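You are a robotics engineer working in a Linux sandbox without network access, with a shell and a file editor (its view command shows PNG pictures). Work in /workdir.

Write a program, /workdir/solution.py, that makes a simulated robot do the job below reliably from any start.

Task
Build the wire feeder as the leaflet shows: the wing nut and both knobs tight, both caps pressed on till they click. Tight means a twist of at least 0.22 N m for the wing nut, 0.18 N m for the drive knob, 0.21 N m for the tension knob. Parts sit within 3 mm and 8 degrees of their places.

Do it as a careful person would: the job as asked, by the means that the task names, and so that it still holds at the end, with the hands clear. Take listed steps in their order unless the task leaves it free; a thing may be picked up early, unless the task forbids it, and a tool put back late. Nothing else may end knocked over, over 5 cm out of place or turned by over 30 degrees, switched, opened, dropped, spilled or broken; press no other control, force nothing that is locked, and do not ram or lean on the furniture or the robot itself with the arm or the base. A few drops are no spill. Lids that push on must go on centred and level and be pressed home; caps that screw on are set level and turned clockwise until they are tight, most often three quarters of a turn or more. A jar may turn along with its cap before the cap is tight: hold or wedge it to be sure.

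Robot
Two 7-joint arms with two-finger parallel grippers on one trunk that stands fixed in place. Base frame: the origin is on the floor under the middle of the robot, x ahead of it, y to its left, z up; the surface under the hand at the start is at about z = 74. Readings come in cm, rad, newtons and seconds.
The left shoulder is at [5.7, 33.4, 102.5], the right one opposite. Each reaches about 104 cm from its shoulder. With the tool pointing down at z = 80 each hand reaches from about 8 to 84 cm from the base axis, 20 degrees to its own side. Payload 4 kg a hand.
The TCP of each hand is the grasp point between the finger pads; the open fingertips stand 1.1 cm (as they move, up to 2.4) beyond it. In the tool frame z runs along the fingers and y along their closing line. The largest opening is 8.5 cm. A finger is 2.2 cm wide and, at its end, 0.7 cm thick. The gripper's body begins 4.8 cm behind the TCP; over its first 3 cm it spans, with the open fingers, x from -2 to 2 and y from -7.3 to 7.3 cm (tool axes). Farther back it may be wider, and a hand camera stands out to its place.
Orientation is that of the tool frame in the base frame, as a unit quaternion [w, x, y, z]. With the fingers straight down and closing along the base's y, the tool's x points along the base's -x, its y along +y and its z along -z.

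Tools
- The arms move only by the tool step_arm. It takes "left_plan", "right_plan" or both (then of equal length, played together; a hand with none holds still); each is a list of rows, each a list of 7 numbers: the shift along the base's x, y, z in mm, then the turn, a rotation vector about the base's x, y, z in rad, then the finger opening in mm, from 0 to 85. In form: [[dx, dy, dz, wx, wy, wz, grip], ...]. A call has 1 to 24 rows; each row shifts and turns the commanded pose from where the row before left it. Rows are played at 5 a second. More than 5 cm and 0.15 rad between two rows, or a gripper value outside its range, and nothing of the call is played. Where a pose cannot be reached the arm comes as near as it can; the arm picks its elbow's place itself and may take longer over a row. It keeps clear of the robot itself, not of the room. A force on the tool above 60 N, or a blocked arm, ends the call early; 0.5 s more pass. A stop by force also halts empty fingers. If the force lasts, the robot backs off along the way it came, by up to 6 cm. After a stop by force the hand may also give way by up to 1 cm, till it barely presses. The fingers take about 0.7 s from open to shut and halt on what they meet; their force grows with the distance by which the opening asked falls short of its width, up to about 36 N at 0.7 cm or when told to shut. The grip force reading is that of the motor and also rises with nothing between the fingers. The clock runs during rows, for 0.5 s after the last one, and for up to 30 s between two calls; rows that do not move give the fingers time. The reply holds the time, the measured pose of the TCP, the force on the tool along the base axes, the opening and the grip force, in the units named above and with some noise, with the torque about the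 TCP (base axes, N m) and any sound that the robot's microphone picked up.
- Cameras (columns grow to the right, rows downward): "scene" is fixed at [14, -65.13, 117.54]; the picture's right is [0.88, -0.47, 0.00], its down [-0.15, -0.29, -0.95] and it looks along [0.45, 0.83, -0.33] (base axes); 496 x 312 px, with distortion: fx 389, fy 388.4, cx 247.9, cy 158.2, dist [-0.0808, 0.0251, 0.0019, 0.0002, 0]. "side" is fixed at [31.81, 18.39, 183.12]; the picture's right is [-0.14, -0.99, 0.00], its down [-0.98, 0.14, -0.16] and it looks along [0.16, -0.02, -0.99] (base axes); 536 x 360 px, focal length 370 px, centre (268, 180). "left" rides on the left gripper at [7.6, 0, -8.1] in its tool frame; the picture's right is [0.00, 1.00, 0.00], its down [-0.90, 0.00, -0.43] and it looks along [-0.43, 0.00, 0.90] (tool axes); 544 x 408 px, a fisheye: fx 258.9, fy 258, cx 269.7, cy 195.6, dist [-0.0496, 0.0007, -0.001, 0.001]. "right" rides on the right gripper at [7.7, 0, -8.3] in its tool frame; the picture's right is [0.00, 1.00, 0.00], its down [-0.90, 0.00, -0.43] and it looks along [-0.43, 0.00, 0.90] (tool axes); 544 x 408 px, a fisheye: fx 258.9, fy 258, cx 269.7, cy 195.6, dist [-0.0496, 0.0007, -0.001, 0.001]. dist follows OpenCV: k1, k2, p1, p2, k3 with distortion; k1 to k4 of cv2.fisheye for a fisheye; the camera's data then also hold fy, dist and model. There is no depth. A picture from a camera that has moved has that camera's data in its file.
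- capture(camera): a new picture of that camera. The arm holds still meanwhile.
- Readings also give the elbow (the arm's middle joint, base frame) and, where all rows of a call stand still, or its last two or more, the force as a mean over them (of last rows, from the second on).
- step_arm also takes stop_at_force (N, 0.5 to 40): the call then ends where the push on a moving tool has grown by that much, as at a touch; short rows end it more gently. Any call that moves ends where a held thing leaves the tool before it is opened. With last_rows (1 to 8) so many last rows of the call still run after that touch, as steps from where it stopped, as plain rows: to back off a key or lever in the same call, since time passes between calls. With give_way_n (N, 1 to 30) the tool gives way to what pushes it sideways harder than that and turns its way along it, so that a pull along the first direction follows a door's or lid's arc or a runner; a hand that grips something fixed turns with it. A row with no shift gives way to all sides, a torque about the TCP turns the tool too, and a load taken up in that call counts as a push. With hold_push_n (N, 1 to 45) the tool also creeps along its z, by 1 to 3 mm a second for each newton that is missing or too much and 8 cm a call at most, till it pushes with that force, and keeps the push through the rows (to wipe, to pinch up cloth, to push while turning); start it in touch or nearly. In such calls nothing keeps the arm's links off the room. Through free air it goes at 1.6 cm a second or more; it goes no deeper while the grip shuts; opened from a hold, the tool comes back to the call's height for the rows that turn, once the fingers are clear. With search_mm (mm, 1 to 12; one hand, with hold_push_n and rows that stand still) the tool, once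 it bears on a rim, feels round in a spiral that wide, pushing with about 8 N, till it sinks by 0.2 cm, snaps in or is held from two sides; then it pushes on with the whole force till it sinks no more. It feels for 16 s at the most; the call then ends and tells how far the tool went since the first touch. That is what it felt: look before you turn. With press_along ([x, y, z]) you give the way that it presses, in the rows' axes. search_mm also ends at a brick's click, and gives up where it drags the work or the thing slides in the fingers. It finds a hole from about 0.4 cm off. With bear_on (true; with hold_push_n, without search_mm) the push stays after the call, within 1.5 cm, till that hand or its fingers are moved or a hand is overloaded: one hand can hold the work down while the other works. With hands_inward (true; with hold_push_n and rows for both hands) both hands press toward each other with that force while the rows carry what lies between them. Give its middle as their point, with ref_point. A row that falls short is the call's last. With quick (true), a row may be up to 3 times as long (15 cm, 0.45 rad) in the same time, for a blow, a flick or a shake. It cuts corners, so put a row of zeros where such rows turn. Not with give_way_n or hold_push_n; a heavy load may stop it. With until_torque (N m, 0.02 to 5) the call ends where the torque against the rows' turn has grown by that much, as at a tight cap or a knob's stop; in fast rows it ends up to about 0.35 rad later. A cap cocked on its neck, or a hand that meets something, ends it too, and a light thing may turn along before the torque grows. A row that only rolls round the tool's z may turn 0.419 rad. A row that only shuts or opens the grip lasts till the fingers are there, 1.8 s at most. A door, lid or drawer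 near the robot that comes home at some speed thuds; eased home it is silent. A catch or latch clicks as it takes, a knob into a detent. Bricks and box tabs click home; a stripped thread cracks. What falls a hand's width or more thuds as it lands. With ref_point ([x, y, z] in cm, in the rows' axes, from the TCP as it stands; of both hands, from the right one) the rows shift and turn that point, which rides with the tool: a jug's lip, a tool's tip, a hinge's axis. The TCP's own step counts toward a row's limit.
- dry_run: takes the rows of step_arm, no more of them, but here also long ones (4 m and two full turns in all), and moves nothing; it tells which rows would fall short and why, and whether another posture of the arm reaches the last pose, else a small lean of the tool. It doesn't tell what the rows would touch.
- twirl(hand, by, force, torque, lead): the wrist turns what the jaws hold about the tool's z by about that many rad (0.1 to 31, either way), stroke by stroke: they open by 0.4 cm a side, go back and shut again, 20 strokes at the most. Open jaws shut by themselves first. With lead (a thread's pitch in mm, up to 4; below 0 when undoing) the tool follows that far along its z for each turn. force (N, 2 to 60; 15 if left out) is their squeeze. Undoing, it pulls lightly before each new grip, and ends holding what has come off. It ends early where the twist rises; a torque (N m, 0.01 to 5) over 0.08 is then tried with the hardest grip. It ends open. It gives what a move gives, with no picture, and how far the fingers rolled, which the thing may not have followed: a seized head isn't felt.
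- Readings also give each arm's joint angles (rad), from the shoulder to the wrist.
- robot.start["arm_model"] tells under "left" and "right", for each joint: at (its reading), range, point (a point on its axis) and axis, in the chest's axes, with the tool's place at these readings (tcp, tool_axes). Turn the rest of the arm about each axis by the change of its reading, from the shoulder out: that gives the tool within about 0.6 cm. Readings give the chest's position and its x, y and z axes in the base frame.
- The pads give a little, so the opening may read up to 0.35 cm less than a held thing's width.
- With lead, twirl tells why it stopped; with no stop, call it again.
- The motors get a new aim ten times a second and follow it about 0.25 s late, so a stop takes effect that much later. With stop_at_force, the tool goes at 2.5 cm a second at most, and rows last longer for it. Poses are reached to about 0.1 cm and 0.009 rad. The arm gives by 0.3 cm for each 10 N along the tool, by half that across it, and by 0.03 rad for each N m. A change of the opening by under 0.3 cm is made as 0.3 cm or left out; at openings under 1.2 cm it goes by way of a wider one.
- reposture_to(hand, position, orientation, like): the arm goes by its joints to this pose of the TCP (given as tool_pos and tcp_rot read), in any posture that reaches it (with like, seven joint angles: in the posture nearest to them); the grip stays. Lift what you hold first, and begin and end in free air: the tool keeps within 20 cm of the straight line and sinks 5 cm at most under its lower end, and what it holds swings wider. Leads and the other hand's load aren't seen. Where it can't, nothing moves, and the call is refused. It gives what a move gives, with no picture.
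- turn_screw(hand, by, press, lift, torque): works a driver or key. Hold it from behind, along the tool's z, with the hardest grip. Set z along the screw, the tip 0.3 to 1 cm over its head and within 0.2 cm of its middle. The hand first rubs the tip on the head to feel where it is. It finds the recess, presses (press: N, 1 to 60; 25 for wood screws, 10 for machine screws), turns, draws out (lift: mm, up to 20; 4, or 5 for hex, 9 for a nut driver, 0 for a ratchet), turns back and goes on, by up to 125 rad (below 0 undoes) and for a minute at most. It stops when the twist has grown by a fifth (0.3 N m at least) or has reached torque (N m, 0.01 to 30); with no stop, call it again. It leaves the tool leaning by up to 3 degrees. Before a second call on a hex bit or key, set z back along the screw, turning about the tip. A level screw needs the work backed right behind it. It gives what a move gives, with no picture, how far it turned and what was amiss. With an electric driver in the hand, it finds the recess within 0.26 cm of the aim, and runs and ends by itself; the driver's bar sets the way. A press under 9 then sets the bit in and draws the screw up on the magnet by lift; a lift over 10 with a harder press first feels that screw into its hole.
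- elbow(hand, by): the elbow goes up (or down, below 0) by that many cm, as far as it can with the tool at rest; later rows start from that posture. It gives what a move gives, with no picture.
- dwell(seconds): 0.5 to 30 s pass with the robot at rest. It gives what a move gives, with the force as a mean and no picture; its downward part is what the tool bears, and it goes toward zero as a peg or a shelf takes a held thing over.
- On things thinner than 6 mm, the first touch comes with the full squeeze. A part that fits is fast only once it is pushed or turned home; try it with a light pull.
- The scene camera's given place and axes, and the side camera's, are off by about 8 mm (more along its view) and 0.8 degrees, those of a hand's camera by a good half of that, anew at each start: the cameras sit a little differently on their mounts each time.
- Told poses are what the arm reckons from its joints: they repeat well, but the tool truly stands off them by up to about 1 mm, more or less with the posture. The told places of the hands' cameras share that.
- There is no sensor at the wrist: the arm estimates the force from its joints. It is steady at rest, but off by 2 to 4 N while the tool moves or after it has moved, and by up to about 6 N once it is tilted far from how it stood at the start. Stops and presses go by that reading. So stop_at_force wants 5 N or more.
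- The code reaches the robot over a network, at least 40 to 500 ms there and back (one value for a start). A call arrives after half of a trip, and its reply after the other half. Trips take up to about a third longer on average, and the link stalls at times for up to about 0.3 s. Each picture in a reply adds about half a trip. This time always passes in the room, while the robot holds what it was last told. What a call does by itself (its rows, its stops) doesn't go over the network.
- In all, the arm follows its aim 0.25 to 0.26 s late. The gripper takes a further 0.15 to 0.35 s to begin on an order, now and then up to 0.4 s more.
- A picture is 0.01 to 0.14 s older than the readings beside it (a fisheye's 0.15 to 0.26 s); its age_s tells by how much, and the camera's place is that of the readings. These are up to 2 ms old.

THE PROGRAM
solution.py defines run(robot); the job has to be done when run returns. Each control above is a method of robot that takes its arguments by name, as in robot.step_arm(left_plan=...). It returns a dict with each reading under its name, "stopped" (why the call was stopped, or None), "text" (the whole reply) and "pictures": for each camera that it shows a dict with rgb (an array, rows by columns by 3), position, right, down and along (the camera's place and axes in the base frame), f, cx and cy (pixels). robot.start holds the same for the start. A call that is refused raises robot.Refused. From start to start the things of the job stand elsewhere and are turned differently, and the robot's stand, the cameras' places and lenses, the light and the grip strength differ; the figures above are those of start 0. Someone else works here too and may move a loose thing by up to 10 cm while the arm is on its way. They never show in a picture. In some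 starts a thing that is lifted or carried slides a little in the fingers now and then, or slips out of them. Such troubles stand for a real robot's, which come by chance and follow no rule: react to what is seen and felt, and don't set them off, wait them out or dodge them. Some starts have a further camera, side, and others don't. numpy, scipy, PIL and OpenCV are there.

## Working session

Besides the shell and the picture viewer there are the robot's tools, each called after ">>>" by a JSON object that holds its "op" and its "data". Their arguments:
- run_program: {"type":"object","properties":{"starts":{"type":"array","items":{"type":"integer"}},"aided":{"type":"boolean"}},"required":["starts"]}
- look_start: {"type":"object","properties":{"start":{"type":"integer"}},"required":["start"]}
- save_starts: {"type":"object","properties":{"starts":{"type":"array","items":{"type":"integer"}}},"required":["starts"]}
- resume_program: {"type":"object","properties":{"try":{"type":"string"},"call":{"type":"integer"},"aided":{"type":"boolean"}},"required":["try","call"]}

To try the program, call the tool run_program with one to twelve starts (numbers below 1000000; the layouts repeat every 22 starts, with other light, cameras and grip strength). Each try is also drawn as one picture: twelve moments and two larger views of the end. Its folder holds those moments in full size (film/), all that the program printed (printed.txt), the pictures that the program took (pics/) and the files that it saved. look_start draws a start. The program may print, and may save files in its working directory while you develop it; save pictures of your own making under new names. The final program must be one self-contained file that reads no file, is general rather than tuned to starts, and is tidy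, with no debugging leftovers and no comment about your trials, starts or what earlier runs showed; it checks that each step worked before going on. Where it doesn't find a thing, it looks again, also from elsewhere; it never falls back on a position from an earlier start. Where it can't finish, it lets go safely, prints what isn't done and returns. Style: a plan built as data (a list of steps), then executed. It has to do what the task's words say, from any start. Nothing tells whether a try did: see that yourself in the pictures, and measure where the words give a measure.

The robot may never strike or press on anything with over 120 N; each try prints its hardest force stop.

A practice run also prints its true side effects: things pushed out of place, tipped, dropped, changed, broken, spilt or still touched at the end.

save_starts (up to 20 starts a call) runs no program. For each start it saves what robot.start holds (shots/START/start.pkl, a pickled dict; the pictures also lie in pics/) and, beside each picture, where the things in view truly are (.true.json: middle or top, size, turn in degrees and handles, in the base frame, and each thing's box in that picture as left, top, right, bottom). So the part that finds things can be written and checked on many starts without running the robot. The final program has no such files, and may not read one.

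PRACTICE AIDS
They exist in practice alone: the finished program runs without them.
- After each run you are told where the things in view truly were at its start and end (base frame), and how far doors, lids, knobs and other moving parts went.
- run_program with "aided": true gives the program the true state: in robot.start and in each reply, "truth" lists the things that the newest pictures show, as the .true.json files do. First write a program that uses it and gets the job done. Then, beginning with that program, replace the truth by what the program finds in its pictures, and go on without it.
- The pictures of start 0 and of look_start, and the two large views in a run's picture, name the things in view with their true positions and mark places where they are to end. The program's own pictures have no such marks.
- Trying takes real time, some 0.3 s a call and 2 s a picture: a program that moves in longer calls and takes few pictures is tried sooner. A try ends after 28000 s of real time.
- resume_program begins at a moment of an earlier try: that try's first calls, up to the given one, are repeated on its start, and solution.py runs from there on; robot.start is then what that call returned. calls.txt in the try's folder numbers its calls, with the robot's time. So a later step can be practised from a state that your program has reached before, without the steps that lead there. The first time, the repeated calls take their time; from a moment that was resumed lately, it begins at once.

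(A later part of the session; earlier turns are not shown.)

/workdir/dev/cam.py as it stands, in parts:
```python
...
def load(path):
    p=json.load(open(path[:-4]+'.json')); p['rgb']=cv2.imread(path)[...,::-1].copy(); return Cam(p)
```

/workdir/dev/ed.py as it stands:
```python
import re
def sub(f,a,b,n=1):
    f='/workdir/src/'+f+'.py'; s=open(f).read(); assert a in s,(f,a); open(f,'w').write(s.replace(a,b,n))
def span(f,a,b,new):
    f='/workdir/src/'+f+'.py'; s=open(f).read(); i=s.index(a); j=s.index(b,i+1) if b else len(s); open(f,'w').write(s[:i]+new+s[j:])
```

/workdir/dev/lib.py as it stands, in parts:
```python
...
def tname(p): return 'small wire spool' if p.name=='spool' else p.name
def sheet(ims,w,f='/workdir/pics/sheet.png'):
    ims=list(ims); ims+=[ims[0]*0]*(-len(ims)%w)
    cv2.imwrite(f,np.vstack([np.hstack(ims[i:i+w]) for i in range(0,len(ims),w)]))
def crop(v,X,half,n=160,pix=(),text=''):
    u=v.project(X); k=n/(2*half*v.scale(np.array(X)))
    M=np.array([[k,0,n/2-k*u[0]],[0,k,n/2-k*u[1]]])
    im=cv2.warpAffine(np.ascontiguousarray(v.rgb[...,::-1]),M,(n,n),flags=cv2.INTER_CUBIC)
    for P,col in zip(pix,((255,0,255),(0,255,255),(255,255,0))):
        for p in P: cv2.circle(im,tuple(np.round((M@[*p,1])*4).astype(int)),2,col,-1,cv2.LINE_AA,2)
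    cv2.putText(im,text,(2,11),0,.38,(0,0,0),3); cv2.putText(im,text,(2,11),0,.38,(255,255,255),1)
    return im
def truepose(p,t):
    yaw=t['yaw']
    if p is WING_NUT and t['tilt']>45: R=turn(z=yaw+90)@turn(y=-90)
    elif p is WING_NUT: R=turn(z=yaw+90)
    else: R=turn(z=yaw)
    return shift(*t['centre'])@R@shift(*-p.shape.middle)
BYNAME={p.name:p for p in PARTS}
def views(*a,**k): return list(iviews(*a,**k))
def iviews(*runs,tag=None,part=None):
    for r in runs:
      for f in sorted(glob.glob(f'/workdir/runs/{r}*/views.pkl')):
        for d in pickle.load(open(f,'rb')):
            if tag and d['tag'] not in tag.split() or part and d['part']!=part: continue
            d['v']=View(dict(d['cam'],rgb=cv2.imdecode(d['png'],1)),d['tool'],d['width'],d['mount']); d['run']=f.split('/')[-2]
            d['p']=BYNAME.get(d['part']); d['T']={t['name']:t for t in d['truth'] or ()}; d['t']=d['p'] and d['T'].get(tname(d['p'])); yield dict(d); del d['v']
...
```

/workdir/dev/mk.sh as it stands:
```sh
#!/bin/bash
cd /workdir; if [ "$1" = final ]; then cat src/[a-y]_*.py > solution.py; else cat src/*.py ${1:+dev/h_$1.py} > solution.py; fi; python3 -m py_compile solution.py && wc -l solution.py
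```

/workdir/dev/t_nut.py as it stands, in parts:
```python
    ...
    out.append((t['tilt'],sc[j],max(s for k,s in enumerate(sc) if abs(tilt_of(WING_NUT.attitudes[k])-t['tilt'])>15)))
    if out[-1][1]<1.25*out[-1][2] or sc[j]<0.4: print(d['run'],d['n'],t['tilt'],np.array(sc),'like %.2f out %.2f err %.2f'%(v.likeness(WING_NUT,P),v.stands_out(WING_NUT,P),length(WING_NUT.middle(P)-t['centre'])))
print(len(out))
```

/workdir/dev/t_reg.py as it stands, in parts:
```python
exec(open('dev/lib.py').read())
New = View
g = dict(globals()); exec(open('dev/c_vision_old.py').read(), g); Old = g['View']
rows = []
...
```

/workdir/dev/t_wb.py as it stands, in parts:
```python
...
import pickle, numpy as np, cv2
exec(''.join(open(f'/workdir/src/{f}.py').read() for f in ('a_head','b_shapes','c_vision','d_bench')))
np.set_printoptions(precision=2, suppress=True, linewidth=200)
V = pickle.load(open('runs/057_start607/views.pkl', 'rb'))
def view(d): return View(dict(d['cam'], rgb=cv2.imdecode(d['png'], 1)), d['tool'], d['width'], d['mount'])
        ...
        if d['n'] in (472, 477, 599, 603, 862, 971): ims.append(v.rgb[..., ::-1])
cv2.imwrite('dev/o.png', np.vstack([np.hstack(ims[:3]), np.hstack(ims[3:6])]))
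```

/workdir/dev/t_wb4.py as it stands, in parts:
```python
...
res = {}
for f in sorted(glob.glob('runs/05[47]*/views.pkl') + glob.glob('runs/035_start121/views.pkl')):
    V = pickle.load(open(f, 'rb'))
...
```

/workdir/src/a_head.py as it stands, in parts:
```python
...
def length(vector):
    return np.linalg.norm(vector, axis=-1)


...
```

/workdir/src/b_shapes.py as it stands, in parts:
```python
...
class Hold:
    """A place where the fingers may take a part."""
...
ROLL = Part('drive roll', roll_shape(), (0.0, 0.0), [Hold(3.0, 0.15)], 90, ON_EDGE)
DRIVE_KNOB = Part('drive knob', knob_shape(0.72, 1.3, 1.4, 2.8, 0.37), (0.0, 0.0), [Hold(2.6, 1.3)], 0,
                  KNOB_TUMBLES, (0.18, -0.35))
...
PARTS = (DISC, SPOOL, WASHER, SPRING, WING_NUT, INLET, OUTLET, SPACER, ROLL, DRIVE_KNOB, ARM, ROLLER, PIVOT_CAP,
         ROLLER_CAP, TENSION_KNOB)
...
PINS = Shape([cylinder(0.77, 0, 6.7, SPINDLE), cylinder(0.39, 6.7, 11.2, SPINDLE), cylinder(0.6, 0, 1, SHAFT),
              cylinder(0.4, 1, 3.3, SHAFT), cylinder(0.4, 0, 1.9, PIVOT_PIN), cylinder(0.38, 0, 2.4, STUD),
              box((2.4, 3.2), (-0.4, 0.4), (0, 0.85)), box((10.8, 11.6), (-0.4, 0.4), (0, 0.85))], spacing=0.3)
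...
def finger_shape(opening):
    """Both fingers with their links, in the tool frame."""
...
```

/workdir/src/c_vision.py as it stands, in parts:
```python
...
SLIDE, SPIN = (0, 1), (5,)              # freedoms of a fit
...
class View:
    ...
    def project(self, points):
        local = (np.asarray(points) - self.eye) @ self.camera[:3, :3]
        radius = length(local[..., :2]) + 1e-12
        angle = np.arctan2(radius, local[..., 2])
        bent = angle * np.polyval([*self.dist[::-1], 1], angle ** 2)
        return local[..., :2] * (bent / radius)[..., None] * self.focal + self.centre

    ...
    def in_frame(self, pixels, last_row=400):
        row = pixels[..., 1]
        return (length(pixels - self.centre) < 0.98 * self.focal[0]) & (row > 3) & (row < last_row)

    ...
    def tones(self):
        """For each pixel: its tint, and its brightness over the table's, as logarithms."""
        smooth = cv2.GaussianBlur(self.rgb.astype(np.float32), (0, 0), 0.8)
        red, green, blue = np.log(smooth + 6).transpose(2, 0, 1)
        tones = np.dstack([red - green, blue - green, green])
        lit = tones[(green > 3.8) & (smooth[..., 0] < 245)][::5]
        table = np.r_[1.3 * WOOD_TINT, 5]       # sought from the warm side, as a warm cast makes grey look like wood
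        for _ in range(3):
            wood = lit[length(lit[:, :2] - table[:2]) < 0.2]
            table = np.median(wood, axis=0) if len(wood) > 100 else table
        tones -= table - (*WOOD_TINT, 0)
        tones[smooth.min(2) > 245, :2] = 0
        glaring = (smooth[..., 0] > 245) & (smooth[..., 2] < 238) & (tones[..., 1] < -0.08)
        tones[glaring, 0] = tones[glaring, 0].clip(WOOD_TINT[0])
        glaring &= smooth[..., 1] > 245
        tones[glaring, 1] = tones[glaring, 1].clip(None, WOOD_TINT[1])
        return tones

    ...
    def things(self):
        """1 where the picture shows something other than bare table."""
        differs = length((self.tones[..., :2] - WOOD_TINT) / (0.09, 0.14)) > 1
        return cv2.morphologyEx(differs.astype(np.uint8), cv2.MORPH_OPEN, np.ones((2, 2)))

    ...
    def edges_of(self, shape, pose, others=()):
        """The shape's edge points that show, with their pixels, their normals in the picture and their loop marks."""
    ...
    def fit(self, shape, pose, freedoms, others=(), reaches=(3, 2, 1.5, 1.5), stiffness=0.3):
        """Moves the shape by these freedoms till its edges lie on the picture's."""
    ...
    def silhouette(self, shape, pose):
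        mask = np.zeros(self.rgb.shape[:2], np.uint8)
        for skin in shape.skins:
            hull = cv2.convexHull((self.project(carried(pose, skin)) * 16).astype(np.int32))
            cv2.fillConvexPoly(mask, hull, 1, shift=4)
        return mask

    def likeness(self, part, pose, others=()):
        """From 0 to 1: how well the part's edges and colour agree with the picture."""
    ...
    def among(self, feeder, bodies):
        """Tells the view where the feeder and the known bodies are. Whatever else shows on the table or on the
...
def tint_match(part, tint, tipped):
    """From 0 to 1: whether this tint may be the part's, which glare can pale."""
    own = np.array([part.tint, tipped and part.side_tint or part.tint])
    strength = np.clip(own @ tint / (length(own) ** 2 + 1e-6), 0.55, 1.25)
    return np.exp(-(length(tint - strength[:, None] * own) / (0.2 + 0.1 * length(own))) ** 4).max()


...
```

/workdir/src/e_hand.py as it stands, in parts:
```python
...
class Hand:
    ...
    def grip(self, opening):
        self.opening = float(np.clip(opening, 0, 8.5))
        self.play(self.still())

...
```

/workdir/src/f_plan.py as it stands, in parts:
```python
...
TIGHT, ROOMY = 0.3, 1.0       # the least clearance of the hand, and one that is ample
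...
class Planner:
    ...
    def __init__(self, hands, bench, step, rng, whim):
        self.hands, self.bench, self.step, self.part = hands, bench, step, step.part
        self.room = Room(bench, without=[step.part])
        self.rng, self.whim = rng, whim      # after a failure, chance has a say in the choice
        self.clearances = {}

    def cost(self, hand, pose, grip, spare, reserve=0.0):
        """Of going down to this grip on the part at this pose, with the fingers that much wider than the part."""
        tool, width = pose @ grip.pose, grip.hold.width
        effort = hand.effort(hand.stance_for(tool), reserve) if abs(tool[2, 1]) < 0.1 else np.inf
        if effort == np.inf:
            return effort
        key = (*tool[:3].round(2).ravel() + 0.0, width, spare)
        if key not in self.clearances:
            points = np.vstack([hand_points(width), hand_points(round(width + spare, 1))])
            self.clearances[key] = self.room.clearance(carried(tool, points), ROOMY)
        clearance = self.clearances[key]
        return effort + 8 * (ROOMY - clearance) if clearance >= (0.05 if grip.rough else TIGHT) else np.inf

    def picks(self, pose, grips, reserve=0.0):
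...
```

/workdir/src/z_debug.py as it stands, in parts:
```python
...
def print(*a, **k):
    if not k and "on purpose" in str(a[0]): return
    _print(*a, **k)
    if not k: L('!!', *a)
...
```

```bash
cd /workdir; cat > dev/t_low.py <<'EOF'
exec(open('dev/lib.py').read())
want = {'054_start244': (604, 346, 166), '048_start237': (440, 451), '048_start238': (470,), '048_start236': (361,), '054_start250': (198,), '054_start247': (467, 102), '035_start121': (181,), '057_start607': (862,)}
ims, big = [], []
for d in iviews(*want):
    if d['n'] in want[d['run']]:
        v, p, t = d['v'], d['p'], d['t']
        pose = v.fit(p.shape, truepose(p, t), SLIDE, reaches=(6, 3, 2))
        inside = cv2.erode(v.silhouette(p.shape, pose) & (1 - v.silhouette(finger_shape(round(v.opening, 1)), v.tool)), np.ones((3, 3))) > 0
        tint = v.tones[inside][:, :2].mean(0)
        print(d['run'], d['n'], d['tag'], p.name, 'like %.2f' % v.likeness(p, pose), 'tint', tint, p.tint, '%.2f' % tint_match(p, tint, pose[2, 2] < .9))
        ims.append(crop(v, t['centre'], 4, 200, [v.edges_of(p.shape, pose)[1][::3]], f"{d['run'][-3:]} {d['n']} {d['tag']}"))
        if d['n'] in (102, 862): big.append(cv2.resize(np.hstack([v.rgb[..., ::-1], v.things[..., None].repeat(3, 2) * 255]), (600, 225)))
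sheet(ims, 6, 'dev/o.png'); cv2.imwrite('dev/o.png', np.vstack([cv2.imread('dev/o.png'), np.hstack(big)]))
EOF
python3 dev/t_low.py
```

```text
054_start244 166 aim wing nut like 0.29 tint [ 0.05 -0.08] (0.03, -0.06) 1.00
054_start244 346 on_pin wing nut like 0.20 tint [-0.05 -0.03] (0.03, -0.06) 0.99
054_start244 604 take pressure arm like 0.12 tint [ 0.2 -0.6] (0.21, -1.0) 1.00
048_start237 440 take drive knob like 0.22 tint [ 0.1  -0.18] (0.0, 0.0) 0.32
048_start237 451 take drive knob like 0.30 tint [ 0.1  -0.17] (0.0, 0.0) 0.41
048_start238 470 aim drive roll like 0.25 tint [-0.01 -0.01] (0.0, 0.0) 1.00
048_start236 361 aim inlet guide like 0.29 tint [-0.01 -0.02] (0.02, -0.07) 1.00
054_start250 198 locate wing nut like 0.21 tint [ 0.09 -0.14] (0.03, -0.06) 0.97
054_start247 102 locate spool washer like 0.87 tint [-0.39 -0.31] (-0.57, -0.43) 1.00
054_start247 467 on_pin drive roll like 0.42 tint [-0.03  0.05] (0.0, 0.0) 0.99
035_start121 181 locate wing nut like 0.37 tint [ 0.09 -0.11] (0.03, -0.06) 0.99
057_start607 862 locate drive roll like 0.80 tint [ 0.   -0.02] (0.0, 0.0) 1.00
```

View /workdir/dev/o.png

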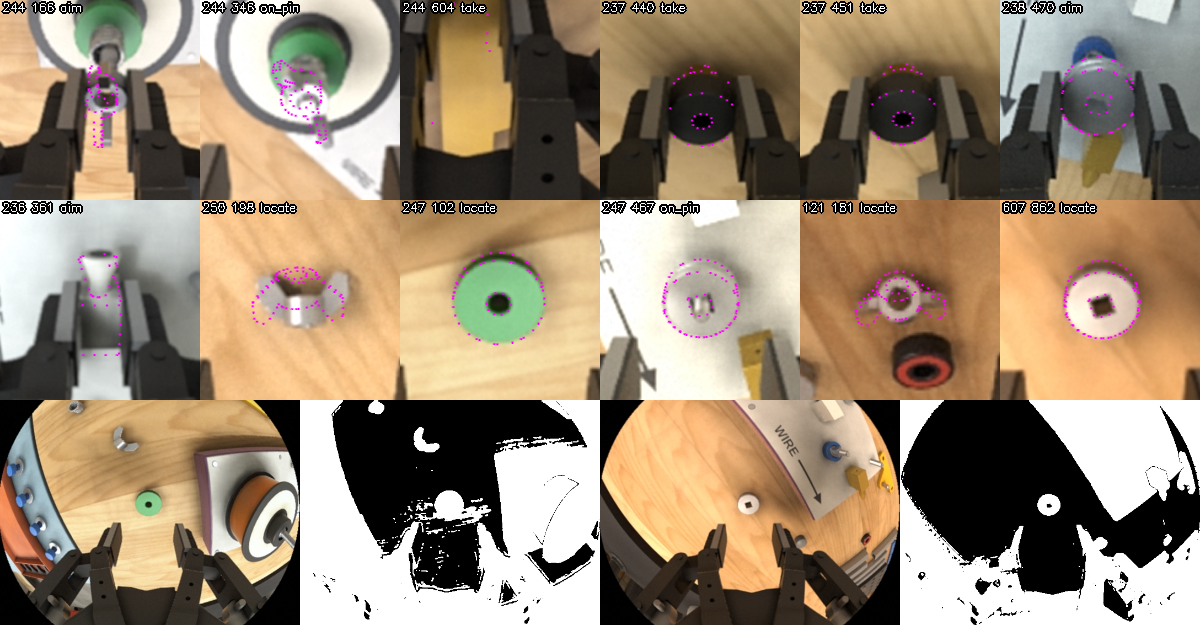

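```bash
cd /workdir; cat > dev/t_tint.py <<'EOF'
exec(open('dev/lib.py').read())
rows = {}
for d in iviews(*sys.argv[1:], tag='locate take aim on_pin'):
    p, t, v = d['p'], d['t'], d['v']
    if (d['run'], d['n']) == ('054_start247', 102):
        u = v.project(t['centre']).astype(int); sl = np.s_[u[1] + 10:u[1] + 50, u[0] - 70:u[0] - 30]; m = v.things[sl] > 0
        print('false', np.percentile(v.rgb[sl][m], (10, 50, 90), axis=0), np.percentile(v.tones[sl][m], (10, 50, 90), axis=0))
    if not t or t['tilt'] > 5: continue
    pose = v.fit(p.shape, truepose(p, t), SLIDE, reaches=(6, 3, 2))
    inside = cv2.erode(v.silhouette(p.shape, pose) & (1 - v.silhouette(finger_shape(round(v.opening, 1)), v.tool)), np.ones((3, 3))) > 0
    if inside.sum() < 30 or not v.in_frame(v.project(t['centre'])): continue
    tint = v.tones[inside][:, :2].mean(0)
    rows.setdefault(p.name, []).append((tint_match(p, tint, False), *tint, d['tag'], d['run'], d['n']))
pickle.dump(rows, open('dev/tints.pkl', 'wb'))
for n, r in rows.items():
    r.sort(); A = np.array([x[:3] for x in r]); print(n, len(r), BYNAME[n].tint, 'median', np.median(A[:, 1:], 0), 'match', np.percentile(A[:, 0], (0, 1, 5)), *[(np.round(x[1:3], 2), x[3]) for x in r[:3]])
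EOF
time python3 dev/t_tint.py 057 054 048 038 035 034
```

```text
false [[114. 100.  81.]
 [242. 211. 157.]
 [246. 219. 165.]] [[ 0.09 -0.22 -0.5 ]
 [ 0.1  -0.21  0.23]
 [ 0.18 -0.09  0.26]]
brake disc 223 (0.34, -0.33) median [ 0.3  -0.29] match [1. 1. 1.] (array([ 0.27, -0.22], dtype=float32), 'aim') (array([ 0.23, -0.19], dtype=float32), 'on_pin') (array([ 0.27, -0.23], dtype=float32), 'aim')
spool 229 (0.04, -0.04) median [ 0.   -0.04] match [0.99 1.   1.  ] (array([-0.02,  0.02], dtype=float32), 'on_pin') (array([-0.03,  0.01], dtype=float32), 'on_pin') (array([-0.02,  0.01], dtype=float32), 'on_pin')
spool washer 224 (-0.57, -0.43) median [-0.38 -0.31] match [0.97 0.99 1.  ] (array([-0.48, -0.5 ], dtype=float32), 'take') (array([-0.54, -0.53], dtype=float32), 'take') (array([-0.4 , -0.41], dtype=float32), 'take')
brake spring 238 (0.05, -0.08) median [ 0.03 -0.06] match [0.87 0.98 0.99] (array([-0.08, -0.11], dtype=float32), 'aim') (array([ 0.12, -0.18], dtype=float32), 'take') (array([-0.05, -0.07], dtype=float32), 'on_pin')
wing nut 330 (0.03, -0.06) median [ 0.02 -0.05] match [0.76 0.94 0.98] (array([ 0.11, -0.2 ], dtype=float32), 'locate') (array([ 0.11, -0.2 ], dtype=float32), 'locate') (array([ 0.11, -0.17], dtype=float32), 'locate')
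inlet guide 226 (0.02, -0.07) median [ 0.01 -0.06] match [0.99 1.   1.  ] (array([ 0.06, -0.14], dtype=float32), 'take') (array([-0.03, -0.  ], dtype=float32), 'on_pin') (array([-0.02,  0.  ], dtype=float32), 'on_pin')
outlet guide 223 (0.2, -0.7) median [ 0.19 -0.7 ] match [0.97 0.99 1.  ] (array([ 0.1 , -0.27], dtype=float32), 'locate') (array([ 0.09, -0.3 ], dtype=float32), 'locate') (array([ 0.11, -0.3 ], dtype=float32), 'locate')
shaft spacer 225 (-0.19, 0.34) median [-0.18  0.26] match [0.98 0.99 1.  ] (array([-0.03,  0.14], dtype=float32), 'take') (array([-0.29,  0.34], dtype=float32), 'aim') (array([-0.04,  0.24], dtype=float32), 'take')
drive roll 230 (0.0, 0.0) median [-0.   -0.02] match [0.81 0.9  0.97] (array([ 0.07, -0.12], dtype=float32), 'take') (array([ 0.05, -0.1 ], dtype=float32), 'take') (array([ 0.06, -0.1 ], dtype=float32), 'take')
drive knob 277 (0.0, 0.0) median [ 0.01 -0.03] match [0.32 0.59 0.77] (array([ 0.1 , -0.18], dtype=float32), 'take') (array([ 0.1 , -0.17], dtype=float32), 'take') (array([ 0.08, -0.15], dtype=float32), 'take')
pressure arm 225 (0.21, -1.0) median [ 0.21 -0.84] match [0.98 0.99 1.  ] (array([ 0.11, -0.44], dtype=float32), 'locate') (array([ 0.19, -0.5 ], dtype=float32), 'take') (array([ 0.2 , -0.54], dtype=float32), 'take')
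pressure roller 219 (0.38, -0.1) median [ 0.28 -0.08] match [0.99 1.   1.  ] (array([ 0.38, -0.18], dtype=float32), 'take') (array([ 0.36, -0.16], dtype=float32), 'take') (array([ 0.36, -0.15], dtype=float32), 'take')
pivot cap 277 (-0.05, 0.05) median [-0.01 -0.01] match [0.8  0.9  0.96] (array([ 0.05, -0.09], dtype=float32), 'take') (array([ 0.05, -0.07], dtype=float32), 'take') (array([ 0.04, -0.08], dtype=float32), 'take')
roller cap 265 (-0.74, 0.0) median [-0.75 -0.02] match [0.92 0.97 0.99] (array([-0.59, -0.15], dtype=float32), 'take') (array([-0.65, -0.12], dtype=float32), 'take') (array([-0.61, -0.12], dtype=float32), 'take')
tension knob 275 (0.9, -0.09) median [ 0.78 -0.12] match [0.95 0.97 0.99] (array([ 0.93, -0.24], dtype=float32), 'aim') (array([ 0.94, -0.24], dtype=float32), 'locate') (array([ 0.97, -0.23], dtype=float32), 'aim')
real	2m21.255s
user	2m18.763s
sys	0m1.464s
```

```bash
cd /workdir; python3 - <<'EOF'
exec(open('dev/ed.py').read())
sub('b_shapes', "2.8, 0.37), (0.0, 0.0), [Hold(2.6, 1.3)]", "2.8, 0.37), (0.04, -0.07), [Hold(2.6, 1.3)]")
EOF
cat > dev/t_sight2.py <<'EOF'
# first survey of recorded runs: old colour reference against new, and glare thresholds
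exec(open('dev/lib.py').read())
src = open('src/c_vision.py').read(); variants = {}
for name, s in (('old', open('dev/c_vision_old.py').read()), ('new', src), ('new236', src.replace("glaring = (smooth[..., 0] > 245)", "glaring = (smooth[..., 0] > 236)"))):
    g = dict(globals()); exec(s, g); variants[name] = g['View']
for f in sorted(sum((glob.glob(f'runs/{r}*/views.pkl') for r in sys.argv[1:]), [])):
    V = pickle.load(open(f, 'rb')); first = next(i for i, d in enumerate(V) if d['tag'] != 'tour')
    mounts = {d['side']: d['mount'] for d in V}; feeder = V[first]['feeder']; T = {}
    for d in V[:first]: T |= {t['name']: t for t in d['truth'] or ()}
    line = f.split('/')[1]
    for name, C in variants.items():
        vs = [C(dict(d['cam'], rgb=cv2.imdecode(d['png'], 1)), d['tool'], d['width'], mounts[d['side']]) for d in V[:first]]
        worst, clean = [], []
        for v in vs: v.among(feeder, [(PINS, feeder)])
        blobs = [b[1] for v in vs for b in v.blobs()]
        for p in PARTS:
            t = T[tname(p)]; clean.append(sum(length(b[:2] - t['centre'][:2]) < 1 + 0.15 * p.shape.size[0] for b in blobs))
        line += f' | {name}: blobs {len(blobs)} on parts {sum(clean)} least {min(clean)}'
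    print(line, flush=True)
EOF
time python3 dev/t_sight2.py 057 054 048 035_start121
```

```text
035_start121 | old: blobs 379 on parts 146 least 2 | new: blobs 302 on parts 152 least 2 | new236: blobs 304 on parts 153 least 2
048_start228 | old: blobs 317 on parts 170 least 5 | new: blobs 317 on parts 170 least 5 | new236: blobs 317 on parts 170 least 5
048_start232 | old: blobs 306 on parts 146 least 3 | new: blobs 303 on parts 146 least 3 | new236: blobs 304 on parts 147 least 3
048_start233 | old: blobs 327 on parts 182 least 1 | new: blobs 331 on parts 182 least 1 | new236: blobs 331 on parts 182 least 1
048_start234 | old: blobs 317 on parts 155 least 3 | new: blobs 314 on parts 155 least 3 | new236: blobs 313 on parts 155 least 3
048_start235 | old: blobs 342 on parts 179 least 4 | new: blobs 343 on parts 179 least 4 | new236: blobs 343 on parts 179 least 4
048_start236 | old: blobs 315 on parts 158 least 4 | new: blobs 317 on parts 158 least 4 | new236: blobs 317 on parts 159 least 4
048_start237 | old: blobs 322 on parts 160 least 1 | new: blobs 322 on parts 160 least 1 | new236: blobs 308 on parts 160 least 1
048_start238 | old: blobs 315 on parts 171 least 3 | new: blobs 315 on parts 171 least 3 | new236: blobs 315 on parts 171 least 3
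048_start239 | old: blobs 352 on parts 162 least 3 | new: blobs 350 on parts 162 least 3 | new236: blobs 350 on parts 162 least 3
048_start510 | old: blobs 317 on parts 164 least 3 | new: blobs 312 on parts 162 least 3 | new236: blobs 312 on parts 162 least 3
054_start242 | old: blobs 327 on parts 180 least 0 | new: blobs 326 on parts 180 least 0 | new236: blobs 326 on parts 180 least 0
054_start243 | old: blobs 326 on parts 176 least 6 | new: blobs 326 on parts 176 least 6 | new236: blobs 326 on parts 176 least 6
054_start244 | old: blobs 342 on parts 173 least 4 | new: blobs 345 on parts 172 least 4 | new236: blobs 340 on parts 172 least 4
054_start245 | old: blobs 305 on parts 167 least 0 | new: blobs 307 on parts 167 least 0 | new236: blobs 306 on parts 167 least 0
054_start246 | old: blobs 317 on parts 168 least 2 | new: blobs 319 on parts 168 least 2 | new236: blobs 319 on parts 168 least 2
054_start247 | old: blobs 332 on parts 156 least 6 | new: blobs 305 on parts 171 least 6 | new236: blobs 303 on parts 170 least 6
054_start248 | old: blobs 315 on parts 161 least 6 | new: blobs 303 on parts 162 least 6 | new236: blobs 303 on parts 161 least 6
054_start249 | old: blobs 343 on parts 174 least 5 | new: blobs 342 on parts 174 least 5 | new236: blobs 340 on parts 174 least 5
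054_start250 | old: blobs 348 on parts 181 least 5 | new: blobs 340 on parts 180 least 5 | new236: blobs 336 on parts 180 least 5
054_start251 | old: blobs 316 on parts 169 least 4 | new: blobs 311 on parts 169 least 4 | new236: blobs 311 on parts 169 least 4
054_start252 | old: blobs 318 on parts 153 least 0 | new: blobs 313 on parts 153 least 0 | new236: blobs 313 on parts 153 least 0
054_start253 | old: blobs 336 on parts 157 least 2 | new: blobs 336 on parts 157 least 2 | new236: blobs 336 on parts 157 least 2
057_start607 | old: blobs 329 on parts 126 least 1 | new: blobs 316 on parts 185 least 1 | new236: blobs 315 on parts 185 least 1
real	1m51.831s
user	1m53.218s
sys	0m1.574s
```

```bash
cd /workdir; python3 - <<'EOF'
exec(open('dev/ed.py').read())
sub('f_plan', """        self.clearances = {}
""", """        self.bias = {hand: 2 * whim * rng.random() for hand in hands}
        self.clearances = {}
""")
sub('f_plan', """        return effort + 8 * (ROOMY - clearance) if clearance >= (0.05 if grip.rough else TIGHT) else np.inf
""", """        if clearance < (0.05 if grip.rough else TIGHT):
            return np.inf
        return effort + 8 * (ROOMY - clearance) + self.bias[hand]
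""")
EOF
dev/mk.sh
```

```text
1993 solution.py
```

>>> {"op": "save_starts", "data": {"starts": [700,701,702,703,704,705,706,707,708,709,710,711,712,713,714,715,716,717,718,719]}}

```text
shots/700: start.pkl, pics/000_scene.true.json, pics/000_right.true.json, pics/000_left.true.json, pics/000_side.true.json
shots/701: start.pkl, pics/000_scene.true.json, pics/000_right.true.json, pics/000_left.true.json, pics/000_side.true.json
shots/702: start.pkl, pics/000_scene.true.json, pics/000_right.true.json, pics/000_left.true.json, pics/000_side.true.json
shots/703: start.pkl, pics/000_scene.true.json, pics/000_right.true.json, pics/000_left.true.json, pics/000_side.true.json
shots/704: start.pkl, pics/000_scene.true.json, pics/000_right.true.json, pics/000_left.true.json, pics/000_side.true.json
shots/705: start.pkl, pics/000_scene.true.json, pics/000_right.true.json, pics/000_left.true.json, pics/000_side.true.json
shots/706: start.pkl, pics/000_scene.true.json, pics/000_right.true.json, pics/000_left.true.json, pics/000_side.true.json
shots/707: start.pkl, pics/000_scene.true.json, pics/000_right.true.json, pics/000_left.true.json, pics/000_side.true.json
shots/708: start.pkl, pics/000_scene.true.json, pics/000_right.true.json, pics/000_left.true.json, pics/000_side.true.json
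shots/709: start.pkl, pics/000_scene.true.json, pics/000_right.true.json, pics/000_left.true.json, pics/000_side.true.json
shots/710: start.pkl, pics/000_scene.true.json, pics/000_right.true.json, pics/000_left.true.json, pics/000_side.true.json
shots/711: start.pkl, pics/000_scene.true.json, pics/000_right.true.json, pics/000_left.true.json, pics/000_side.true.json
shots/712: start.pkl, pics/000_scene.true.json, pics/000_right.true.json, pics/000_left.true.json, pics/000_side.true.json
shots/713: start.pkl, pics/000_scene.true.json, pics/000_right.true.json, pics/000_left.true.json, pics/000_side.true.json
shots/714: start.pkl, pics/000_scene.true.json, pics/000_right.true.json, pics/000_left.true.json, pics/000_side.true.json
shots/715: start.pkl, pics/000_scene.true.json, pics/000_right.true.json, pics/000_left.true.json, pics/000_side.true.json
shots/716: start.pkl, pics/000_scene.true.json, pics/000_right.true.json, pics/000_left.true.json, pics/000_side.true.json
shots/717: start.pkl, pics/000_scene.true.json, pics/000_right.true.json, pics/000_left.true.json, pics/000_side.true.json
shots/718: start.pkl, pics/000_scene.true.json, pics/000_right.true.json, pics/000_left.true.json, pics/000_side.true.json
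shots/719: start.pkl, pics/000_scene.true.json, pics/000_right.true.json, pics/000_left.true.json, pics/000_side.true.json
```

>>> {"op": "save_starts", "data": {"starts": [720,721,722,723,724,725,726,727,728,729,730,731,732,733,734,735,736,737,738,739]}}

```text
shots/720: start.pkl, pics/000_scene.true.json, pics/000_right.true.json, pics/000_left.true.json, pics/000_side.true.json
shots/721: start.pkl, pics/000_scene.true.json, pics/000_right.true.json, pics/000_left.true.json, pics/000_side.true.json
shots/722: start.pkl, pics/000_scene.true.json, pics/000_right.true.json, pics/000_left.true.json, pics/000_side.true.json
shots/723: start.pkl, pics/000_scene.true.json, pics/000_right.true.json, pics/000_left.true.json, pics/000_side.true.json
shots/724: start.pkl, pics/000_scene.true.json, pics/000_right.true.json, pics/000_left.true.json, pics/000_side.true.json
shots/725: start.pkl, pics/000_scene.true.json, pics/000_right.true.json, pics/000_left.true.json, pics/000_side.true.json
shots/726: start.pkl, pics/000_scene.true.json, pics/000_right.true.json, pics/000_left.true.json, pics/000_side.true.json
shots/727: start.pkl, pics/000_scene.true.json, pics/000_right.true.json, pics/000_left.true.json, pics/000_side.true.json
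shots/728: start.pkl, pics/000_scene.true.json, pics/000_right.true.json, pics/000_left.true.json, pics/000_side.true.json
shots/729: start.pkl, pics/000_scene.true.json, pics/000_right.true.json, pics/000_left.true.json, pics/000_side.true.json
shots/730: start.pkl, pics/000_scene.true.json, pics/000_right.true.json, pics/000_left.true.json, pics/000_side.true.json
shots/731: start.pkl, pics/000_scene.true.json, pics/000_right.true.json, pics/000_left.true.json, pics/000_side.true.json
shots/732: start.pkl, pics/000_scene.true.json, pics/000_right.true.json, pics/000_left.true.json, pics/000_side.true.json
shots/733: start.pkl, pics/000_scene.true.json, pics/000_right.true.json, pics/000_left.true.json, pics/000_side.true.json
shots/734: start.pkl, pics/000_scene.true.json, pics/000_right.true.json, pics/000_left.true.json, pics/000_side.true.json
shots/735: start.pkl, pics/000_scene.true.json, pics/000_right.true.json, pics/000_left.true.json, pics/000_side.true.json
shots/736: start.pkl, pics/000_scene.true.json, pics/000_right.true.json, pics/000_left.true.json, pics/000_side.true.json
shots/737: start.pkl, pics/000_scene.true.json, pics/000_right.true.json, pics/000_left.true.json, pics/000_side.true.json
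shots/738: start.pkl, pics/000_scene.true.json, pics/000_right.true.json, pics/000_left.true.json, pics/000_side.true.json
shots/739: start.pkl, pics/000_scene.true.json, pics/000_right.true.json, pics/000_left.true.json, pics/000_side.true.json
```

>>> {"op": "save_starts", "data": {"starts": [740,741,742,743,744,745,746,747,748,749,750,751,752,753,754,755,756,757,758,759]}}

```text
shots/740: start.pkl, pics/000_scene.true.json, pics/000_right.true.json, pics/000_left.true.json, pics/000_side.true.json
shots/741: start.pkl, pics/000_scene.true.json, pics/000_right.true.json, pics/000_left.true.json, pics/000_side.true.json
shots/742: start.pkl, pics/000_scene.true.json, pics/000_right.true.json, pics/000_left.true.json, pics/000_side.true.json
shots/743: start.pkl, pics/000_scene.true.json, pics/000_right.true.json, pics/000_left.true.json, pics/000_side.true.json
shots/744: start.pkl, pics/000_scene.true.json, pics/000_right.true.json, pics/000_left.true.json, pics/000_side.true.json
shots/745: start.pkl, pics/000_scene.true.json, pics/000_right.true.json, pics/000_left.true.json, pics/000_side.true.json
shots/746: start.pkl, pics/000_scene.true.json, pics/000_right.true.json, pics/000_left.true.json, pics/000_side.true.json
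shots/747: start.pkl, pics/000_scene.true.json, pics/000_right.true.json, pics/000_left.true.json, pics/000_side.true.json
shots/748: start.pkl, pics/000_scene.true.json, pics/000_right.true.json, pics/000_left.true.json, pics/000_side.true.json
shots/749: start.pkl, pics/000_scene.true.json, pics/000_right.true.json, pics/000_left.true.json, pics/000_side.true.json
shots/750: start.pkl, pics/000_scene.true.json, pics/000_right.true.json, pics/000_left.true.json, pics/000_side.true.json
shots/751: start.pkl, pics/000_scene.true.json, pics/000_right.true.json, pics/000_left.true.json, pics/000_side.true.json
shots/752: start.pkl, pics/000_scene.true.json, pics/000_right.true.json, pics/000_left.true.json, pics/000_side.true.json
shots/753: start.pkl, pics/000_scene.true.json, pics/000_right.true.json, pics/000_left.true.json, pics/000_side.true.json
shots/754: start.pkl, pics/000_scene.true.json, pics/000_right.true.json, pics/000_left.true.json, pics/000_side.true.json
shots/755: start.pkl, pics/000_scene.true.json, pics/000_right.true.json, pics/000_left.true.json, pics/000_side.true.json
shots/756: start.pkl, pics/000_scene.true.json, pics/000_right.true.json, pics/000_left.true.json, pics/000_side.true.json
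shots/757: start.pkl, pics/000_scene.true.json, pics/000_right.true.json, pics/000_left.true.json, pics/000_side.true.json
shots/758: start.pkl, pics/000_scene.true.json, pics/000_right.true.json, pics/000_left.true.json, pics/000_side.true.json
shots/759: start.pkl, pics/000_scene.true.json, pics/000_right.true.json, pics/000_left.true.json, pics/000_side.true.json
```

>>> {"op": "save_starts", "data": {"starts": [760,761,762,763,764,765,766,767,768,769,770,771,772,773,774,775,776,777,778,779]}}

```text
shots/760: start.pkl, pics/000_scene.true.json, pics/000_right.true.json, pics/000_left.true.json, pics/000_side.true.json
shots/761: start.pkl, pics/000_scene.true.json, pics/000_right.true.json, pics/000_left.true.json, pics/000_side.true.json
shots/762: start.pkl, pics/000_scene.true.json, pics/000_right.true.json, pics/000_left.true.json, pics/000_side.true.json
shots/763: start.pkl, pics/000_scene.true.json, pics/000_right.true.json, pics/000_left.true.json, pics/000_side.true.json
shots/764: start.pkl, pics/000_scene.true.json, pics/000_right.true.json, pics/000_left.true.json, pics/000_side.true.json
shots/765: start.pkl, pics/000_scene.true.json, pics/000_right.true.json, pics/000_left.true.json, pics/000_side.true.json
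shots/766: start.pkl, pics/000_scene.true.json, pics/000_right.true.json, pics/000_left.true.json, pics/000_side.true.json
shots/767: start.pkl, pics/000_scene.true.json, pics/000_right.true.json, pics/000_left.true.json, pics/000_side.true.json
shots/768: start.pkl, pics/000_scene.true.json, pics/000_right.true.json, pics/000_left.true.json, pics/000_side.true.json
shots/769: start.pkl, pics/000_scene.true.json, pics/000_right.true.json, pics/000_left.true.json, pics/000_side.true.json
shots/770: start.pkl, pics/000_scene.true.json, pics/000_right.true.json, pics/000_left.true.json, pics/000_side.true.json
shots/771: start.pkl, pics/000_scene.true.json, pics/000_right.true.json, pics/000_left.true.json, pics/000_side.true.json
shots/772: start.pkl, pics/000_scene.true.json, pics/000_right.true.json, pics/000_left.true.json, pics/000_side.true.json
shots/773: start.pkl, pics/000_scene.true.json, pics/000_right.true.json, pics/000_left.true.json, pics/000_side.true.json
shots/774: start.pkl, pics/000_scene.true.json, pics/000_right.true.json, pics/000_left.true.json, pics/000_side.true.json
shots/775: start.pkl, pics/000_scene.true.json, pics/000_right.true.json, pics/000_left.true.json, pics/000_side.true.json
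shots/776: start.pkl, pics/000_scene.true.json, pics/000_right.true.json, pics/000_left.true.json, pics/000_side.true.json
shots/777: start.pkl, pics/000_scene.true.json, pics/000_right.true.json, pics/000_left.true.json, pics/000_side.true.json
shots/778: start.pkl, pics/000_scene.true.json, pics/000_right.true.json, pics/000_left.true.json, pics/000_side.true.json
shots/779: start.pkl, pics/000_scene.true.json, pics/000_right.true.json, pics/000_left.true.json, pics/000_side.true.json
```

```bash
cd /workdir; ls; ls dev; ls runs | tail -20; wc -l src/*; cat dev/mk.sh; cat dev/t_wb2.py
```

```text
__pycache__
data
dev
dump.py
dump.txt
pics
runs
shots
solution.py
src
start0
__pycache__
c_vision_old.py
cal0.pkl
cal1.pkl
cal1.py
cal2.py
cam.py
ed.py
final_v1.py
geo.py
h_drops.py
h_res.py
h_scatter.py
h_x.py
hand.py
leaf.py
lib.py
log.sh
mk.sh
mkres.py
mv.py
mv2.py
o.png
parts.py
pics.py
pins.py
t_after.py
t_aim.py
t_cal.py
t_dim.py
t_fail.py
t_find.py
t_fing.py
t_gone.py
t_loc.py
t_low.py
t_match.py
t_nut.py
t_pin.py
t_plan.py
t_plate.py
t_reg.py
t_replay.py
t_sight2.py
t_spring.py
t_survey.py
t_tint.py
t_twist.py
t_wb.py
t_wb2.py
t_wb3.py
t_wb4.py
tints.pkl
tr.sh
unused.py
v1.py
v2.py
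v3.py
054_start248
054_start249
054_start250
054_start251
054_start252
054_start253
055_start244
056_start20
056_start21
056_start606
056_start607
056_start608
056_start609
056_start610
056_start611
056_start612
056_start613
056_start614
056_start615
057_start607
    72 src/a_head.py
   287 src/b_shapes.py
   338 src/c_vision.py
   232 src/d_bench.py
   230 src/e_hand.py
   287 src/f_plan.py
   433 src/g_build.py
   114 src/z_debug.py
  1993 total
#!/bin/bash
cd /workdir; if [ "$1" = final ]; then cat src/[a-y]_*.py > solution.py; else cat src/*.py ${1:+dev/h_$1.py} > solution.py; fi; python3 -m py_compile solution.py && wc -l solution.py
exec(open('dev/lib.py').read())
def raw(rgb):
    smooth = cv2.GaussianBlur(rgb.astype(np.float32), (0, 0), 0.8)
    r, g, b = np.log(smooth + 6).transpose(2, 0, 1); return np.dstack([r - g, b - g, g]), smooth
rows = []
for f in sorted(glob.glob('runs/0*_start*/pics/000_left.png') + glob.glob('runs/0*_start*/pics/000_right.png') + glob.glob('shots/*/pics/*_left.png') + glob.glob('shots/*/pics/*_right.png')):
    key = (f.split('/')[1].split('start')[-1], f.split('_')[-1])
    if key in [r[0] for r in rows]: continue
    t, s = raw(cv2.imread(f)[..., ::-1])
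    ok = (t[..., 2] > 3.8) & (s[..., 0] < 245)
    H = cv2.GaussianBlur(np.histogram2d(*t[ok][:, :2].T, bins=(np.arange(-.3, .8, .01), np.arange(-1, .3, .01)))[0], (0, 0), 3)
    pk = np.argwhere((H == cv2.dilate(H, np.ones((9, 9)))) & (H > 0.15 * H.max())); T = pk * .01 + (-.295, -.995)
    wood = T[(T @ WOOD_TINT).argmax()]
    palm = np.median(t[365:400, 240:300].reshape(-1, 3), 0)
    rows.append((key, wood, palm, np.median(t[ok & (length(t[..., :2] - wood) < 0.1)][:, 2])))
W = np.array([r[1] for r in rows]); P = np.array([r[2] for r in rows]); print(len(W))
for name, X in (('wood', W), ('palm', P), ('diff', W - P[:, :2])): print(name, *np.percentile(X, (0, 1, 5, 50, 95, 99, 100), axis=0))
print('warmth', np.sort(W @ unit(WOOD_TINT))[[0, 1, 2, 3, -8, -7, -6, -5, -4, -3, -2, -1]])
for i in np.argsort(W @ WOOD_TINT)[[0, 1, 2, 3, -8, -7, -6, -5, -4, -3, -2, -1]]: print(rows[i])
```

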